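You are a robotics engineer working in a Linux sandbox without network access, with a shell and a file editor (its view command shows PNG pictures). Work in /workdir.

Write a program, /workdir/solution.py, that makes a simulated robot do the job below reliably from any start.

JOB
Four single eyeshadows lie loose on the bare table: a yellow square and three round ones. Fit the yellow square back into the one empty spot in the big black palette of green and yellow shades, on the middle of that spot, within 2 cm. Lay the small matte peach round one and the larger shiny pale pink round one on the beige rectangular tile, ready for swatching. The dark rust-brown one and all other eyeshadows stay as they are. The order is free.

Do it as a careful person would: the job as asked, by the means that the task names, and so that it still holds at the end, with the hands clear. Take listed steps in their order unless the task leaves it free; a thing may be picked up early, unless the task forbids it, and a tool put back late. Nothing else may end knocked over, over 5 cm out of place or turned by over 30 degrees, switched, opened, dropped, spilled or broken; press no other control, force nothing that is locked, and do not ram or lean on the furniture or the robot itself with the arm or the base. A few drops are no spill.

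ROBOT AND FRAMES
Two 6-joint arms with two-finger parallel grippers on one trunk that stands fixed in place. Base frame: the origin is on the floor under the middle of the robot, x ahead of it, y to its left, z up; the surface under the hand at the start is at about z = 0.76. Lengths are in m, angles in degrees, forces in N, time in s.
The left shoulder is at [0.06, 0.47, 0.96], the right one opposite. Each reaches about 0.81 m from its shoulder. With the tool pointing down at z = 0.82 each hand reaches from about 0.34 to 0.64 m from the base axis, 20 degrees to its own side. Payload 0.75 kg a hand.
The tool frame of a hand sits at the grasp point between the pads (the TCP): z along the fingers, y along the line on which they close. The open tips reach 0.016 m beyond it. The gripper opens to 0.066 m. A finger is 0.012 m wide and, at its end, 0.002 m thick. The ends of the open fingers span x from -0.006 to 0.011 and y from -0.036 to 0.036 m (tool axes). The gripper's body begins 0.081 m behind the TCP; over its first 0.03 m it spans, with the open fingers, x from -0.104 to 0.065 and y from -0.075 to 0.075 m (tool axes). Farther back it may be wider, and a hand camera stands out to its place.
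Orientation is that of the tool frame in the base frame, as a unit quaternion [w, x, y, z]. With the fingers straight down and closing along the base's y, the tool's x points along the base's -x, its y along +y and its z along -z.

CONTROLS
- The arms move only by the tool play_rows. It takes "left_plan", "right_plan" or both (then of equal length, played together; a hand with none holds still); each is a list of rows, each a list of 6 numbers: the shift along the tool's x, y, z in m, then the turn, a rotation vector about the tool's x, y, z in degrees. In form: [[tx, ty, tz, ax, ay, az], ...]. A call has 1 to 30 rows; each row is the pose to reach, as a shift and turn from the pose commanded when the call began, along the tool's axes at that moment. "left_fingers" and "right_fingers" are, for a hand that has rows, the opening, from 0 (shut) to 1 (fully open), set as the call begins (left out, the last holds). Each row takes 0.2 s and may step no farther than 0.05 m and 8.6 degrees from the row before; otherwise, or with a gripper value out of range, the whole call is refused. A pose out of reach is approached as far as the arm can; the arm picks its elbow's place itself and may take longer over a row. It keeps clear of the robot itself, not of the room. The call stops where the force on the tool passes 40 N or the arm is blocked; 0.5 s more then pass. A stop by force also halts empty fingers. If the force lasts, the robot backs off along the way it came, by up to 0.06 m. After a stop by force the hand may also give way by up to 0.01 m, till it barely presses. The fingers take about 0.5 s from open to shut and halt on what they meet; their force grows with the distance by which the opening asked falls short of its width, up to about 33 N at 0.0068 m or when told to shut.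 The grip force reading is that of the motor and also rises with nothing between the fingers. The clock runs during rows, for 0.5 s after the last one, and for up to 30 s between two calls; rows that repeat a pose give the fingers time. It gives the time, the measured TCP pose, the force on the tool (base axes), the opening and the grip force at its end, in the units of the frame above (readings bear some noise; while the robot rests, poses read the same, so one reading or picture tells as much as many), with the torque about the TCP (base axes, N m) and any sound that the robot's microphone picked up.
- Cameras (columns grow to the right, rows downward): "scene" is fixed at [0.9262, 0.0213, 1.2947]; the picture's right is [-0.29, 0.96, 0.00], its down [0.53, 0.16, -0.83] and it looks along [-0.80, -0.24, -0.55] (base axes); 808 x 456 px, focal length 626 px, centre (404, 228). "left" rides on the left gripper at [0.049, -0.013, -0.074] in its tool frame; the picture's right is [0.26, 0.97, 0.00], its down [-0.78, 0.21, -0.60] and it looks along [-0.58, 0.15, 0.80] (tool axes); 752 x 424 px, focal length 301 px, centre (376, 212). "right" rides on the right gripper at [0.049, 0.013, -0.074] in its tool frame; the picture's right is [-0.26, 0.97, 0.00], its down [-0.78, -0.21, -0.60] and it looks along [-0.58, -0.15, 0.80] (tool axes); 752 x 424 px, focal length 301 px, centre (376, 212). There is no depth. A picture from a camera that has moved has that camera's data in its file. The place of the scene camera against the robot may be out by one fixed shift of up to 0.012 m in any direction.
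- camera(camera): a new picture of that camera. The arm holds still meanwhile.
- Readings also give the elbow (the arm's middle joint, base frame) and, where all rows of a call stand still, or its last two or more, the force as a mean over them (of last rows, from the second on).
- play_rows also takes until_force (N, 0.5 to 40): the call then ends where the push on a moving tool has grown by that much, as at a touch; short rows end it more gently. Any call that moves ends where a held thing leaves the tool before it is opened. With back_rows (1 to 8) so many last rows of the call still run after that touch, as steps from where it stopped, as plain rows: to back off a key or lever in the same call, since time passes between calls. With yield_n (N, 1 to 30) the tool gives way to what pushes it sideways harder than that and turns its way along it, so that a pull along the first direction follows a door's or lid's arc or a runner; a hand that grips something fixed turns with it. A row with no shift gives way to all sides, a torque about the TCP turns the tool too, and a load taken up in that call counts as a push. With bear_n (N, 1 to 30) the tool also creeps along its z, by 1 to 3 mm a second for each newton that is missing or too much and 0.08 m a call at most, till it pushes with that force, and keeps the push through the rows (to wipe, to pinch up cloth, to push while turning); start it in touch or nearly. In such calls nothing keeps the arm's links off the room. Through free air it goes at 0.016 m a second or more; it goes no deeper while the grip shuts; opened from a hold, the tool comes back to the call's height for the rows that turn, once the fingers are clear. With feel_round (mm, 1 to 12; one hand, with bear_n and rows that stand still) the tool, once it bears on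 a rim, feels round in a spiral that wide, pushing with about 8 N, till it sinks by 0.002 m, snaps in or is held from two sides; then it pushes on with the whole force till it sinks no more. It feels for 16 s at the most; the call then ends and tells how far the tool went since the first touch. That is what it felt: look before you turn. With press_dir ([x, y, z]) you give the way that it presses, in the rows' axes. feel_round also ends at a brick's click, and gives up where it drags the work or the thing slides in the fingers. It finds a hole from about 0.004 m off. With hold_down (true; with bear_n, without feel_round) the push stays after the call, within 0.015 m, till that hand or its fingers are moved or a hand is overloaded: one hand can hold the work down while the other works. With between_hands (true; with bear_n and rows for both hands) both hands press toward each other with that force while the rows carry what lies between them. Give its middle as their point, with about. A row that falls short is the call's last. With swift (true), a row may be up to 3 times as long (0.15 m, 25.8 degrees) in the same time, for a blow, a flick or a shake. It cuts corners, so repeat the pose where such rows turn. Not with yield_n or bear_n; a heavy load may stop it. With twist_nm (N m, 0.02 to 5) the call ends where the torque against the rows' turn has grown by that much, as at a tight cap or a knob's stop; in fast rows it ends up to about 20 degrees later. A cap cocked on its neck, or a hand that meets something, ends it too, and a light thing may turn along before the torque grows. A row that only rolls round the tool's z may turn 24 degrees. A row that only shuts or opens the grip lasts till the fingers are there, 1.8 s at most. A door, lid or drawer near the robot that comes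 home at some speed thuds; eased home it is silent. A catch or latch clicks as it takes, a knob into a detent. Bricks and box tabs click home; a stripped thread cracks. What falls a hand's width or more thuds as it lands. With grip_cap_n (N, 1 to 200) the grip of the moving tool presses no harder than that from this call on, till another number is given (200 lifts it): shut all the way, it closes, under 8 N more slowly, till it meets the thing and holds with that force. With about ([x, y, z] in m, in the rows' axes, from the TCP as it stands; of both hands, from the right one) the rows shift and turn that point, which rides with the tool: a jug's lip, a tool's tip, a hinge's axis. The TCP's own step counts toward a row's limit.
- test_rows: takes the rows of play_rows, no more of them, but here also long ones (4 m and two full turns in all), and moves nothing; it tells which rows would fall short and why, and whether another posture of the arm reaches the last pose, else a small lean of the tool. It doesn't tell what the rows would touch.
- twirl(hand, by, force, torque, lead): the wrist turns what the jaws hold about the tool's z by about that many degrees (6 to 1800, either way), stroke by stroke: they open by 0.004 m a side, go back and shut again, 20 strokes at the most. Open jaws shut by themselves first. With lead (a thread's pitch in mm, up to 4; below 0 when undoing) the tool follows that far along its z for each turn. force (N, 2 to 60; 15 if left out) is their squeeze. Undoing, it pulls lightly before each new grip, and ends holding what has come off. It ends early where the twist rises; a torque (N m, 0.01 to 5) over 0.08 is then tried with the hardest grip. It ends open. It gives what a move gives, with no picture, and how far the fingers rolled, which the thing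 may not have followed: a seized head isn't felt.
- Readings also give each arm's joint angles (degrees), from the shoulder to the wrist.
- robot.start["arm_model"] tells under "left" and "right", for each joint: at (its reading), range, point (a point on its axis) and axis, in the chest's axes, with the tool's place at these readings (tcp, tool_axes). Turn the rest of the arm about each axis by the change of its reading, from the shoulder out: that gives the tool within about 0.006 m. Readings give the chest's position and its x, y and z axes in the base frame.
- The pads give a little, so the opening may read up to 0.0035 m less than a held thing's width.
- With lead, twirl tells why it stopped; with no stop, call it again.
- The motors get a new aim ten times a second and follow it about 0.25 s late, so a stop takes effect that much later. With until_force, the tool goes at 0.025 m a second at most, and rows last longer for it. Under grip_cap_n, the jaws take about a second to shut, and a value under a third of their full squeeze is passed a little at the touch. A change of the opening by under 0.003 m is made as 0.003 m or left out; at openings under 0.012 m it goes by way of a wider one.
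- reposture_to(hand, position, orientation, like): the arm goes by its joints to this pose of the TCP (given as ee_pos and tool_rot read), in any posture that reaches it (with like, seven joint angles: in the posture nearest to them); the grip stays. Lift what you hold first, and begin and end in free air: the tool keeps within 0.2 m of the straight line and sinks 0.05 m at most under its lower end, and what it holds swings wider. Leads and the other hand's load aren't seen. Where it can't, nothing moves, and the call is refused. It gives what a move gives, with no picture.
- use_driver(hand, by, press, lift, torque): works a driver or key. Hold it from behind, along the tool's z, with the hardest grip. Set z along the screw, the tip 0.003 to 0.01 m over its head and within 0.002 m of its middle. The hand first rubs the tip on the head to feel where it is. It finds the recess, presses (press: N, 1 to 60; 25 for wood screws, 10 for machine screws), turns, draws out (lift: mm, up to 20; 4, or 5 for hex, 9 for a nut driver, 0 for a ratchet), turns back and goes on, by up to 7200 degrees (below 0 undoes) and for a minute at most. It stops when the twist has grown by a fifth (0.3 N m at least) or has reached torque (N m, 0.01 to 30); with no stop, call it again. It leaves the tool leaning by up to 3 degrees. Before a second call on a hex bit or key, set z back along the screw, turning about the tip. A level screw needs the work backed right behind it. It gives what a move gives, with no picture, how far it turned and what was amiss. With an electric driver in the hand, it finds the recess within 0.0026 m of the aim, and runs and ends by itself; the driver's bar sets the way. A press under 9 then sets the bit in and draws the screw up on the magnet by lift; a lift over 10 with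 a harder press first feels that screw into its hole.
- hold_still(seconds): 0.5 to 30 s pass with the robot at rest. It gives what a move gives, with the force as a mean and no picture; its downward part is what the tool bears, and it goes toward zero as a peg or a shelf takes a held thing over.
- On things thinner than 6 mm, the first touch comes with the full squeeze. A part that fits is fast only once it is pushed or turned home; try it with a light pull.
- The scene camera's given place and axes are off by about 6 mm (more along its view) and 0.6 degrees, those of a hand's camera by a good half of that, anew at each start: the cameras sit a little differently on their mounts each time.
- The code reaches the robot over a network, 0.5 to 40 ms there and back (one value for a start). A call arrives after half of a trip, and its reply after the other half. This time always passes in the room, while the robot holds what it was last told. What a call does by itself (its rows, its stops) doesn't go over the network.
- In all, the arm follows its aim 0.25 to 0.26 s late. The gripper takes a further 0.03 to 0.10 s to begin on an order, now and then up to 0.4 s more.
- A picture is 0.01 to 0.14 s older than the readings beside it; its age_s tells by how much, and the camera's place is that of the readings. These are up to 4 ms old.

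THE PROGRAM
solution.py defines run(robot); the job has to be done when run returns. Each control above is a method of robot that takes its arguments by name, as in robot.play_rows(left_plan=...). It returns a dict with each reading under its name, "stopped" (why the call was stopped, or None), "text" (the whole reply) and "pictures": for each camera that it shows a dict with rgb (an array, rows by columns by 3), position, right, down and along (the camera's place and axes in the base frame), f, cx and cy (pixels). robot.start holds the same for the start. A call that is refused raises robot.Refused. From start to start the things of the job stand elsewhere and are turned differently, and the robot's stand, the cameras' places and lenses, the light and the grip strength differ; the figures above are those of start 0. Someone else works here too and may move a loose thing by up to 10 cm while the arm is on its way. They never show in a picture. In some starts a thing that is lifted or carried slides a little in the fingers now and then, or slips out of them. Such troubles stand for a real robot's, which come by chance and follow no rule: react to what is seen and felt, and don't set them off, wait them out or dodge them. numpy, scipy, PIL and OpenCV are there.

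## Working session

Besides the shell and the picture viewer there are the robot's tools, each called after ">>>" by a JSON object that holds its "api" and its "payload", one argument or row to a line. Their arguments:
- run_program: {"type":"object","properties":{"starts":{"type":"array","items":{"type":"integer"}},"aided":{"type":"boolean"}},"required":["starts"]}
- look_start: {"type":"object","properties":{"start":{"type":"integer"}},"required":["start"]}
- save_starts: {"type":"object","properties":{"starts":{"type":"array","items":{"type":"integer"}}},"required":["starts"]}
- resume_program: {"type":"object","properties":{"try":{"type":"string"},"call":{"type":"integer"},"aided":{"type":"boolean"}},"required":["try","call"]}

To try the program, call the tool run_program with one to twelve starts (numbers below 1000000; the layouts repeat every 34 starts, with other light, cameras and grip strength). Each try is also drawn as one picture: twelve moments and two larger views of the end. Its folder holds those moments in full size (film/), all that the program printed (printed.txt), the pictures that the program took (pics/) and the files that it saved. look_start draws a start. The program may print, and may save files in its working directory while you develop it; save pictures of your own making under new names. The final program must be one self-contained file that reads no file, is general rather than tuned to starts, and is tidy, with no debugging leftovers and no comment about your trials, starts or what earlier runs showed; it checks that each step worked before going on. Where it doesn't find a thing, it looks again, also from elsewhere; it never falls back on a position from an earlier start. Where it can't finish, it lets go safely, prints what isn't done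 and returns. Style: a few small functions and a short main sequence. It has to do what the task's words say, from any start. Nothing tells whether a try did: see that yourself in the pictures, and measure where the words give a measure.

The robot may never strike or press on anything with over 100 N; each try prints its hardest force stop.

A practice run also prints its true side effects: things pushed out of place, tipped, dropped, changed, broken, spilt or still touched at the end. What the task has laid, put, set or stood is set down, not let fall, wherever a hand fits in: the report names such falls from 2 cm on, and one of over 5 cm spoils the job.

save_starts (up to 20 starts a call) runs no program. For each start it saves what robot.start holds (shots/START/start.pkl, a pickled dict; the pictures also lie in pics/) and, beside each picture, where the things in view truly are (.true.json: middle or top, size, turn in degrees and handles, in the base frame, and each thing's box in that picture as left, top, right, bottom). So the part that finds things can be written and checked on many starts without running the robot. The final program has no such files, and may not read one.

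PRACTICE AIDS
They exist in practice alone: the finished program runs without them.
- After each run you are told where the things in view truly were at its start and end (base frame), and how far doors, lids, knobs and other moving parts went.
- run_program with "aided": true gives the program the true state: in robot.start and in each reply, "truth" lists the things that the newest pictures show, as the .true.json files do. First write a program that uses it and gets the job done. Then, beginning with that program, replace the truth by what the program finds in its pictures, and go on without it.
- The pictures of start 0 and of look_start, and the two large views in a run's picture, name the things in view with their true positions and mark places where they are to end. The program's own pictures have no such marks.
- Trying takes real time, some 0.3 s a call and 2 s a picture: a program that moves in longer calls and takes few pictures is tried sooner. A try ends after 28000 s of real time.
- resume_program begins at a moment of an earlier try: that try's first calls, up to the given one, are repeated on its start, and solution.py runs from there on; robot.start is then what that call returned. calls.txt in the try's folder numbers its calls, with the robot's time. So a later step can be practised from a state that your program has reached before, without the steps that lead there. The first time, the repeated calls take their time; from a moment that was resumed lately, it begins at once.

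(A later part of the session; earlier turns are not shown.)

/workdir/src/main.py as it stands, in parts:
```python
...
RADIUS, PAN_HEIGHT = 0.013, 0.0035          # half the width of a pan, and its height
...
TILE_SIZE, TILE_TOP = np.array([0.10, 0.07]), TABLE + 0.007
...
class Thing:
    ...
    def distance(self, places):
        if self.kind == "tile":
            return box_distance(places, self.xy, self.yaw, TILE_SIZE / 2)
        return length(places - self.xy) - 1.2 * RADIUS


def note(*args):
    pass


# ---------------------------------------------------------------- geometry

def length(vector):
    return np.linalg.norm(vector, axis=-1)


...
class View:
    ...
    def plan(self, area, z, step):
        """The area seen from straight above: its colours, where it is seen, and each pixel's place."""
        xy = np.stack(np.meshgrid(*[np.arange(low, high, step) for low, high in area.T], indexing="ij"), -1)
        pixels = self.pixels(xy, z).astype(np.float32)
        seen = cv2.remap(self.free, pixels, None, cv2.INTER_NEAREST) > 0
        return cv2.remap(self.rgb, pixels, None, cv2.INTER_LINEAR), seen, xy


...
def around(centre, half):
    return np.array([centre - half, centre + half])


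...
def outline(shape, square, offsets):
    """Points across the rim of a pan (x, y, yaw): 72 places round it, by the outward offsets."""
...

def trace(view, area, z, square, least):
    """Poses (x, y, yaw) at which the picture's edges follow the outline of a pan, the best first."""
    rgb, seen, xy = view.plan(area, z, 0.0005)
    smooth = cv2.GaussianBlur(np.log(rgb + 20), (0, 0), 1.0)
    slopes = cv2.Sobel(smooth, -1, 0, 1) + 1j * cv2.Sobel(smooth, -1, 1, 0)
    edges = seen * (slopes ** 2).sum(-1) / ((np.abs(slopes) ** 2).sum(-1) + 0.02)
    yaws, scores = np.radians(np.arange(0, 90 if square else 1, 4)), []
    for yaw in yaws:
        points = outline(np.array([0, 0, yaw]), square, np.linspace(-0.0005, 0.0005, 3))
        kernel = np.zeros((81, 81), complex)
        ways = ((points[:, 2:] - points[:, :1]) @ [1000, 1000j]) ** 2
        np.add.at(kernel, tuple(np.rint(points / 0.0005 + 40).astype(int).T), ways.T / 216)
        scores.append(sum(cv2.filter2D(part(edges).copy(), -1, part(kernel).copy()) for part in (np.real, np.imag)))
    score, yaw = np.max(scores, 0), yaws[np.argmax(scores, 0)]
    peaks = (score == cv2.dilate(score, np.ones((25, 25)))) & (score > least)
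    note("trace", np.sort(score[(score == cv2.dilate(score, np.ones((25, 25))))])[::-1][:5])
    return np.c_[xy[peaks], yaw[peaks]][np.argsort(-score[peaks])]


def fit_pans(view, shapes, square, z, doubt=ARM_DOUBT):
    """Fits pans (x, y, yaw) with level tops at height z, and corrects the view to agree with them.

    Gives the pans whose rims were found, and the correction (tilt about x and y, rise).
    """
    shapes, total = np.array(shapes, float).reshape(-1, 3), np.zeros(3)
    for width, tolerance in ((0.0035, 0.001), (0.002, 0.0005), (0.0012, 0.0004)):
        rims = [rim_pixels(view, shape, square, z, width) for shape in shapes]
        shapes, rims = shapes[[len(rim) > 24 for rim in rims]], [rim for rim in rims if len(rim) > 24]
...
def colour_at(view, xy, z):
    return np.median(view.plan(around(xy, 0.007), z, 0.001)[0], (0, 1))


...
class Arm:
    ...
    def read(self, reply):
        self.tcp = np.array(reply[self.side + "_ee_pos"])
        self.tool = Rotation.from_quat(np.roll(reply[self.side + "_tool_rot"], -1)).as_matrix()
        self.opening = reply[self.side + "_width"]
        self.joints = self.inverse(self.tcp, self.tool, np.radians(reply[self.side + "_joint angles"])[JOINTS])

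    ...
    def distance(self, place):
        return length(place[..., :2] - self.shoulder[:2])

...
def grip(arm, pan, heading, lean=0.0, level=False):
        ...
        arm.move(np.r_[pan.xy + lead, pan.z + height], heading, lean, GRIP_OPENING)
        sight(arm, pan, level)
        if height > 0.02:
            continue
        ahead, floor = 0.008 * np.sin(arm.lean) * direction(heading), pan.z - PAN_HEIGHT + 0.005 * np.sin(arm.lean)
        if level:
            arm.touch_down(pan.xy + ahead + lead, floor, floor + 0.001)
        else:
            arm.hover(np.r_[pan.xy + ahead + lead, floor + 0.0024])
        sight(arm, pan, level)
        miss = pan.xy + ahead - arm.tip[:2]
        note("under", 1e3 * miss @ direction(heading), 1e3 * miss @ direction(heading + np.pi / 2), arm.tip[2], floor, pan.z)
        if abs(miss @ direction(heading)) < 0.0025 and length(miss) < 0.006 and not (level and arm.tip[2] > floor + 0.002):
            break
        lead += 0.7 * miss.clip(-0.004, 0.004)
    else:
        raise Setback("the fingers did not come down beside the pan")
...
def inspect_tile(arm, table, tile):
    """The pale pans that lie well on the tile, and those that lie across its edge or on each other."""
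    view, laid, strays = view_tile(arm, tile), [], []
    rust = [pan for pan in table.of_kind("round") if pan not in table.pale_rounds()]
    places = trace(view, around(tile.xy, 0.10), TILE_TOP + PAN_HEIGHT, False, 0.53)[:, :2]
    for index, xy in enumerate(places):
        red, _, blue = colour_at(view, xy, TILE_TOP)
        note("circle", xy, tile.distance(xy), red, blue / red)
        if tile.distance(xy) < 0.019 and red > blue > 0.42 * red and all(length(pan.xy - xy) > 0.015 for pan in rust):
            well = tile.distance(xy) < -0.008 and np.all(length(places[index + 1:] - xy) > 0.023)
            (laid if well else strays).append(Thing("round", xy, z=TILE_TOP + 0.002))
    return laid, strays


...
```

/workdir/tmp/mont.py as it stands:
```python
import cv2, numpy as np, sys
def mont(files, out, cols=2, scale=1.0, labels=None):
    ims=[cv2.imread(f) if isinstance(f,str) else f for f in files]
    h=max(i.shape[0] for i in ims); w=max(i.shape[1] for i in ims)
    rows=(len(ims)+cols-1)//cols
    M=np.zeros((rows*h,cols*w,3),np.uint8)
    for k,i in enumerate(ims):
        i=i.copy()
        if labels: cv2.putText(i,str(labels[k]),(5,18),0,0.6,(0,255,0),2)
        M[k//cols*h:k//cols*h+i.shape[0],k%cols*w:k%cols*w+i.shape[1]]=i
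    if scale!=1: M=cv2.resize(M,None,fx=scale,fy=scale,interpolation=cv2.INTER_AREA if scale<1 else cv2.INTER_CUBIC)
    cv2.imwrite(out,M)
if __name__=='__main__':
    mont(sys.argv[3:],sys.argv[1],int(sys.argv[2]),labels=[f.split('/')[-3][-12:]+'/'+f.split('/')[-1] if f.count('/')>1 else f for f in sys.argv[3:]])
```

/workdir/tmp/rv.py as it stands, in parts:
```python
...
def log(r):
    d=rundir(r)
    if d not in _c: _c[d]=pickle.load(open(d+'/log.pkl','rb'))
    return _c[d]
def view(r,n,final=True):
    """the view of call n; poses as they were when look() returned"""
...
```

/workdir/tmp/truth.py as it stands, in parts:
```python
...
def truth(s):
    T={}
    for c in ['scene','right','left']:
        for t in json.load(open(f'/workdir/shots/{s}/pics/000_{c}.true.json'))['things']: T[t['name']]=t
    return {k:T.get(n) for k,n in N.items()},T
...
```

View /workdir/tmp/a.png

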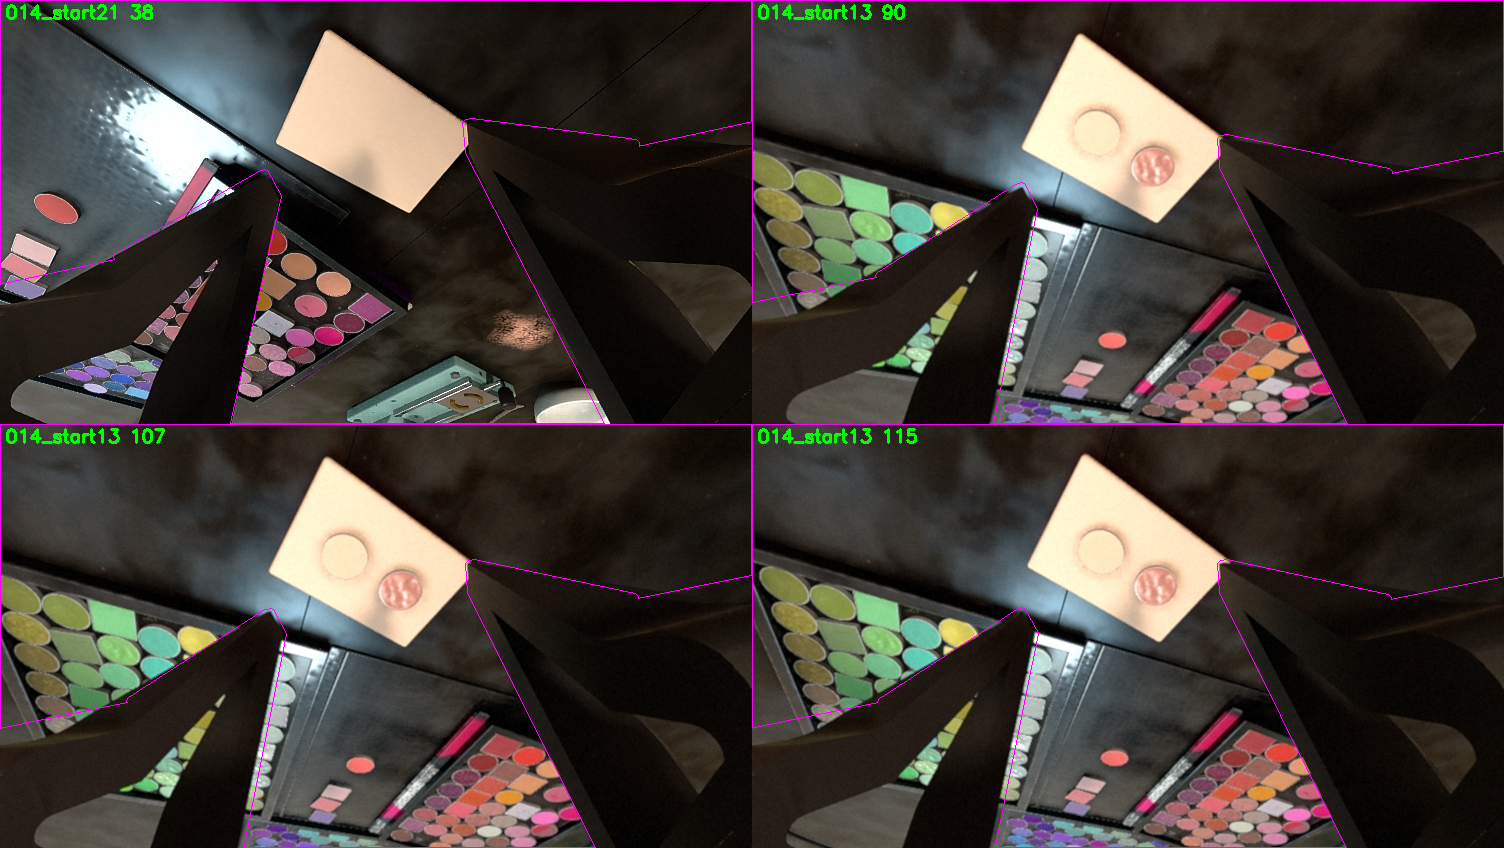

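```bash
cd /workdir/tmp; cat > ds.py <<'E'
from rv import *
import re
def dataset(pats):
    out=[]
    for pat in pats:
      for d in sorted(glob.glob(f'/workdir/runs/{pat}_start*')):
        L=log(d); T={}; tile=None; cams={e[1] for e in L if e[0]=='camera'}
        for e in L:
            if e[0]!='note':
                for t in e[3].get('truth') or []:
                    for k in ('round peach matte','salmon metallic','swatch tile','dusty rust'):
                        if k in t['name']: T[k]=t['centre']
            elif e[2][0]=='tile':
                m=re.findall(r'-?[\d.]+',e[2][2]); tile=Thing('tile',np.array([float(m[0]),float(m[1])]),np.radians(float(m[2])))
            elif e[2][0]=='whole' and e[2][1]>0.94 and e[1] in cams and T:
                sh=tile.xy-T['swatch tile'][:2]
                out.append((d,e[1],tile,{k:np.r_[np.array(v[:2])+sh,v[2]] for k,v in T.items() if k!='swatch tile'}))
    return out
def trace2(view, area, z, soft, blur=1.0):
    rgb, seen, xy = view.plan(area, z, 0.0005)
    smooth = cv2.GaussianBlur(np.log(rgb + 20), (0, 0), blur)
    slopes = cv2.Sobel(smooth, -1, 0, 1) + 1j * cv2.Sobel(smooth, -1, 1, 0)
    edges = seen * (slopes ** 2).sum(-1) / ((np.abs(slopes) ** 2).sum(-1) + soft)
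    points = outline(np.array([0, 0, 0]), False, np.linspace(-0.0005, 0.0005, 3))
    kernel = np.zeros((81, 81), complex)
    ways = ((points[:, 2:] - points[:, :1]) @ [1000, 1000j]) ** 2
    np.add.at(kernel, tuple(np.rint(points / 0.0005 + 40).astype(int).T), ways.T / 216)
    score=sum(cv2.filter2D(part(edges).copy(), -1, part(kernel).copy()) for part in (np.real, np.imag))
    peaks = (score == cv2.dilate(score, np.ones((25, 25)))) & (score > 0.25)
    return xy[peaks],score[peaks]
if __name__=='__main__':
    D=dataset(['008','009','014']); print(len(D))
    V=[view(d,n) for d,n,_,_ in D]
    for soft,blur in ((0.02,1),(0.005,1),(0.001,1),(0.0003,1),(0.002,1.5)):
        pos=[];neg=[]
        for (d,n,tile,T),v in zip(D,V):
            P,S=trace2(v,around(tile.xy,0.10),TILE_TOP+PAN_HEIGHT,soft,blur)
            used=np.zeros(len(P),bool)
            for k,c in T.items():
                near=length(P-c[:2])<0.009
                if near.any(): used[np.argmax(S*near)]=True
                if tile.distance(c[:2])<0.019 and 'rust' not in k: pos.append((round(float((S*near).max()),2),d[-11:],n,k[:7]))
            for p,s in zip(P[~used],S[~used]):
                if tile.distance(p)<0.019 and s>0.4:
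                    r,_,b=colour_at(v,p,TILE_TOP)
                    if r>100 and r>b>0.42*r: neg.append((round(float(s),2),d[-11:],n,round(float(tile.distance(p)),3)))
        print(soft,blur,len(pos),'\n pos',sorted(pos)[:5],'\n neg',sorted(neg)[::-1][:5])
E
python ds.py
```

```text
103
0.02 1 105 
 pos [(0.5, '014_start13', 90, 'round p'), (0.55, '014_start13', 115, 'round p'), (0.56, '014_start13', 107, 'round p'), (0.62, '/008_start5', 118, 'salmon '), (0.63, '/008_start5', 172, 'salmon ')] 
 neg [(0.44, '014_start31', 100, -0.015), (0.44, '/008_start1', 59, -0.011), (0.43, '014_start31', 123, -0.009), (0.43, '014_start31', 69, -0.011), (0.43, '014_start13', 107, -0.013)]
0.005 1 105 
 pos [(0.63, '014_start13', 90, 'round p'), (0.66, '/008_start5', 118, 'salmon '), (0.67, '/008_start5', 172, 'salmon '), (0.67, '014_start13', 115, 'round p'), (0.68, '/008_start5', 154, 'salmon ')] 
 neg [(0.51, '/008_start1', 59, -0.01), (0.5, '014_start31', 123, -0.008), (0.5, '014_start31', 69, -0.01), (0.5, '014_start31', 29, -0.016), (0.47, '014_start31', 100, -0.01)]
0.001 1 105 
 pos [(0.67, '/008_start5', 118, 'salmon '), (0.69, '/008_start5', 172, 'salmon '), (0.7, '/008_start5', 100, 'salmon '), (0.7, '/008_start5', 136, 'salmon '), (0.7, '/008_start5', 154, 'salmon ')] 
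 neg [(0.59, '014_start31', 29, -0.016), (0.57, '/008_start1', 59, -0.012), (0.55, '014_start31', 45, -0.016), (0.55, '008_start12', 31, -0.014), (0.54, '014_start31', 123, -0.008)]
0.0003 1 105 
 pos [(0.68, '/008_start5', 118, 'salmon '), (0.69, '/008_start5', 172, 'salmon '), (0.7, '/008_start5', 100, 'salmon '), (0.7, '/008_start5', 136, 'salmon '), (0.7, '/008_start5', 154, 'salmon ')] 
 neg [(0.62, '014_start31', 29, -0.016), (0.6, '/008_start1', 59, -0.012), (0.58, '014_start31', 45, -0.016), (0.58, '008_start12', 31, -0.014), (0.56, '014_start27', 31, -0.014)]
0.002 1.5 105 
 pos [(0.66, '/008_start5', 118, 'salmon '), (0.66, '014_start13', 90, 'round p'), (0.68, '/008_start5', 154, 'salmon '), (0.68, '/008_start5', 172, 'salmon '), (0.68, '/008_start5', 190, 'salmon ')] 
 neg [(0.55, '014_start31', 29, -0.016), (0.55, '/008_start1', 59, -0.012), (0.53, '014_start31', 123, -0.008), (0.52, '014_start31', 69, -0.014), (0.52, '014_start31', 45, -0.016)]
```

```bash
cd /workdir/tmp; cat > ds2.py <<'E'
from ds import *
def trace3(view, area, z, soft, tile, band, sectors):
    rgb, seen, xy = view.plan(area, z, 0.0005)
    smooth = cv2.GaussianBlur(np.log(rgb + 20), (0, 0), 1.0)
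    slopes = cv2.Sobel(smooth, -1, 0, 1) + 1j * cv2.Sobel(smooth, -1, 1, 0)
    edges = seen * (slopes ** 2).sum(-1) / ((np.abs(slopes) ** 2).sum(-1) + soft)
    if band: edges=edges*(np.abs(tile.distance(xy))>band)
    pts = outline(np.array([0, 0, 0]), False, np.linspace(-0.0005, 0.0005, 3))
    sc=[]
    for points in np.split(pts,sectors):
        kernel = np.zeros((81, 81), complex)
        ways = ((points[:, 2:] - points[:, :1]) @ [1000, 1000j]) ** 2
        np.add.at(kernel, tuple(np.rint(points / 0.0005 + 40).astype(int).T), ways.T / 216*sectors)
        sc.append(sum(cv2.filter2D(part(edges).copy(), -1, part(kernel).copy()) for part in (np.real, np.imag)))
    score=np.sort(sc,0)[:max(1,sectors//2)].mean(0)
    peaks = (score == cv2.dilate(score, np.ones((25, 25)))) & (score > 0.15)
    return xy[peaks],score[peaks]
D=dataset(['008','009','014']); V=[view(d,n) for d,n,_,_ in D]
for soft,band,sectors in ((0.002,0.004,1),(0.001,0.005,1),(0.001,0,4),(0.001,0,8),(0.004,0,8)):
    pos=[];neg=[];dark=[]
    for (d,n,tile,T),v in zip(D,V):
        P,S=trace3(v,around(tile.xy,0.10),TILE_TOP+PAN_HEIGHT,soft,tile,band,sectors)
        used=np.zeros(len(P),bool)
        for k,c in T.items():
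            near=length(P-c[:2])<0.009
            if near.any(): used[np.argmax(S*near)]=True
            if tile.distance(c[:2])<0.019 and 'rust' not in k: pos.append((round(float((S*near).max()),2),d[-7:],n,k[:7],round(float(tile.distance(c[:2])),3)))
        for p,s in zip(P[~used],S[~used]):
            if tile.distance(p)<0.019:
                r,_,b=colour_at(v,p,TILE_TOP)
                if r>100 and r>b>0.42*r: neg.append((round(float(s),2),d[-7:],n,round(float(tile.distance(p)),3)))
    print(soft,band,sectors,'\n pos',sorted(pos)[:3],sorted(p for p in pos if p[-1]<-0.01)[:3],'\n neg',sorted(neg)[::-1][:4])
E
python ds2.py
```

```text
0.002 0.004 1 
 pos [(0.53, '_start5', 154, 'salmon ', 0.014), (0.54, '_start5', 118, 'salmon ', 0.013), (0.56, '_start5', 100, 'salmon ', 0.013)] [(0.69, 'start13', 90, 'round p', -0.032), (0.72, 'start13', 115, 'round p', -0.032), (0.72, 'start34', 56, 'round p', -0.027)] 
 neg [(0.5, 'start31', 29, -0.017), (0.47, 'start31', 45, -0.017), (0.45, '_start5', 77, -0.018), (0.44, 'start25', 34, -0.017)]
0.001 0.005 1 
 pos [(0.46, '_start5', 154, 'salmon ', 0.014), (0.47, '_start5', 100, 'salmon ', 0.013), (0.48, '_start5', 118, 'salmon ', 0.013)] [(0.71, 'start13', 90, 'round p', -0.032), (0.73, 'start34', 56, 'round p', -0.027), (0.74, 'start13', 115, 'round p', -0.032)] 
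 neg [(0.47, 'start31', 29, -0.017), (0.47, 'start25', 34, -0.019), (0.47, '_start5', 77, -0.019), (0.47, '_start5', 59, -0.029)]
0.001 0 4 
 pos [(0.58, 'start34', 56, 'round p', -0.027), (0.64, '_start5', 118, 'salmon ', 0.013), (0.64, 'start13', 115, 'round p', -0.032)] [(0.58, 'start34', 56, 'round p', -0.027), (0.64, 'start13', 115, 'round p', -0.032), (0.65, 'start13', 90, 'round p', -0.032)] 
 neg [(0.57, 'start31', 29, -0.016), (0.51, '_start1', 59, -0.01), (0.5, 'start15', 32, -0.014), (0.49, 'start31', 45, -0.015)]
0.001 0 8 
 pos [(0.54, '_start5', 118, 'salmon ', 0.013), (0.55, '_start5', 172, 'salmon ', 0.013), (0.57, '_start5', 100, 'salmon ', 0.013)] [(0.57, 'start34', 56, 'round p', -0.027), (0.6, 'start13', 90, 'round p', -0.032), (0.63, 'start13', 115, 'round p', -0.032)] 
 neg [(0.41, 'start21', 38, -0.014), (0.4, 'start31', 29, -0.016), (0.4, 'start12', 31, -0.014), (0.38, 'start31', 45, -0.015)]
0.004 0 8 
 pos [(0.52, '_start5', 118, 'salmon ', 0.013), (0.52, 'start13', 90, 'round p', -0.032), (0.53, 'start34', 56, 'round p', -0.027)] [(0.52, 'start13', 90, 'round p', -0.032), (0.53, 'start34', 56, 'round p', -0.027), (0.55, 'start13', 115, 'round p', -0.032)] 
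 neg [(0.33, 'start31', 29, -0.015), (0.33, 'start21', 38, -0.014), (0.32, 'start27', 79, -0.013), (0.32, 'start12', 31, -0.014)]
```

```bash
cd /workdir; python - <<'E'
s=open('src/main.py').read()
def rep(a,b):
    global s
    assert s.count(a)==1,(s.count(a),a)
    s=s.replace(a,b)
rep(s[s.index('def trace('):s.index('def fit_pans(')],'''def following(edges, arc):
    """How well the edges of a plan follow this arc of an outline, for each place of its middle."""
    kernel, ways = np.zeros((81, 81), complex), ((arc[:, 2:] - arc[:, :1]) @ [1000, 1000j]) ** 2
    np.add.at(kernel, tuple(np.rint(arc / 0.0005 + 40).astype(int).T), ways.T / (3 * len(arc)))
    return sum(cv2.filter2D(part(edges).copy(), -1, part(kernel).copy()) for part in (np.real, np.imag))


def trace(view, area, z, square, least, arcs=1):
    """Poses (x, y, yaw) at which the picture's edges follow the outline of a pan, the best first.

    Cut into arcs, the outline is judged by the weaker half of them: it may be faint but must be whole.
    """
    rgb, seen, xy = view.plan(area, z, 0.0005)
    smooth = cv2.GaussianBlur(np.log(rgb + 20), (0, 0), 1.0)
    slopes = cv2.Sobel(smooth, -1, 0, 1) + 1j * cv2.Sobel(smooth, -1, 1, 0)
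    edges = seen * (slopes ** 2).sum(-1) / ((np.abs(slopes) ** 2).sum(-1) + 0.02 / arcs)
    yaws, scores = np.radians(np.arange(0, 90 if square else 1, 4)), []
    for yaw in yaws:
        rim = outline(np.array([0, 0, yaw]), square, np.linspace(-0.0005, 0.0005, 3))
        fits = np.sort([following(edges, arc) for arc in np.split(rim, arcs)], 0)
        scores.append(fits[:(arcs + 1) // 2].mean(0))
    score, yaw = np.max(scores, 0), yaws[np.argmax(scores, 0)]
    peaks = (score == cv2.dilate(score, np.ones((25, 25)))) & (score > least)
    note("trace", np.sort(score[(score == cv2.dilate(score, np.ones((25, 25))))])[::-1][:5])
    return np.c_[xy[peaks], yaw[peaks]][np.argsort(-score[peaks])]


''')
rep("TILE_TOP + PAN_HEIGHT, False, 0.53)[:, :2]","TILE_TOP + PAN_HEIGHT, False, 0.44, arcs=8)[:, :2]")
rep("if tile.distance(xy) < 0.019 and red > blue > 0.42 * red and all(length(pan.xy - xy) > 0.015 for pan in rust):",
    "pale = red > max(blue, 90) and blue > 0.42 * red and all(length(pan.xy - xy) > 0.015 for pan in rust)\n        if pale and tile.distance(xy) < 0.019:")
rep("floor + 0.0024]","floor + 0.002]")
open('src/main.py','w').write(s)
E
cat > build.py <<'E'
import re
s=open('/workdir/src/main.py').read()
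s=s.replace('def note(*args):\n    pass\n\n\n','')
s=re.sub(r'(?m)^ +note\(.*\)\n','',s)
assert 'note(' not in s
open('/workdir/solution.py','w').write(s)
print(len(s.splitlines()),'lines; long:',[(i+1,len(l)) for i,l in enumerate(s.splitlines()) if len(l)>120])
E
python build.py; python -m pyflakes solution.py 2>&1 | head; cat src/main.py src/debug.py > solution.py
cat > tmp/res.py <<'E'
"""End state of aided debug runs, from the logged truth."""
import sys,glob,pickle,numpy as np
sys.path[:0]=['/workdir/src']
from main import box_distance
for d in sorted(glob.glob(f'/workdir/runs/{sys.argv[1]}_start*'),key=lambda d:int(d.split('start')[-1])):
    L=open(d+'/log.txt').read().splitlines()
    print(d.split('/')[-1],L[-1][:11],[l[:4].strip()+l[18:52] for l in L if 'SETBACK' in l])
E
```

```text
1020 lines; long: [(223, 121), (673, 122), (731, 123), (833, 123)]
python3.13: No module named pyflakes
```

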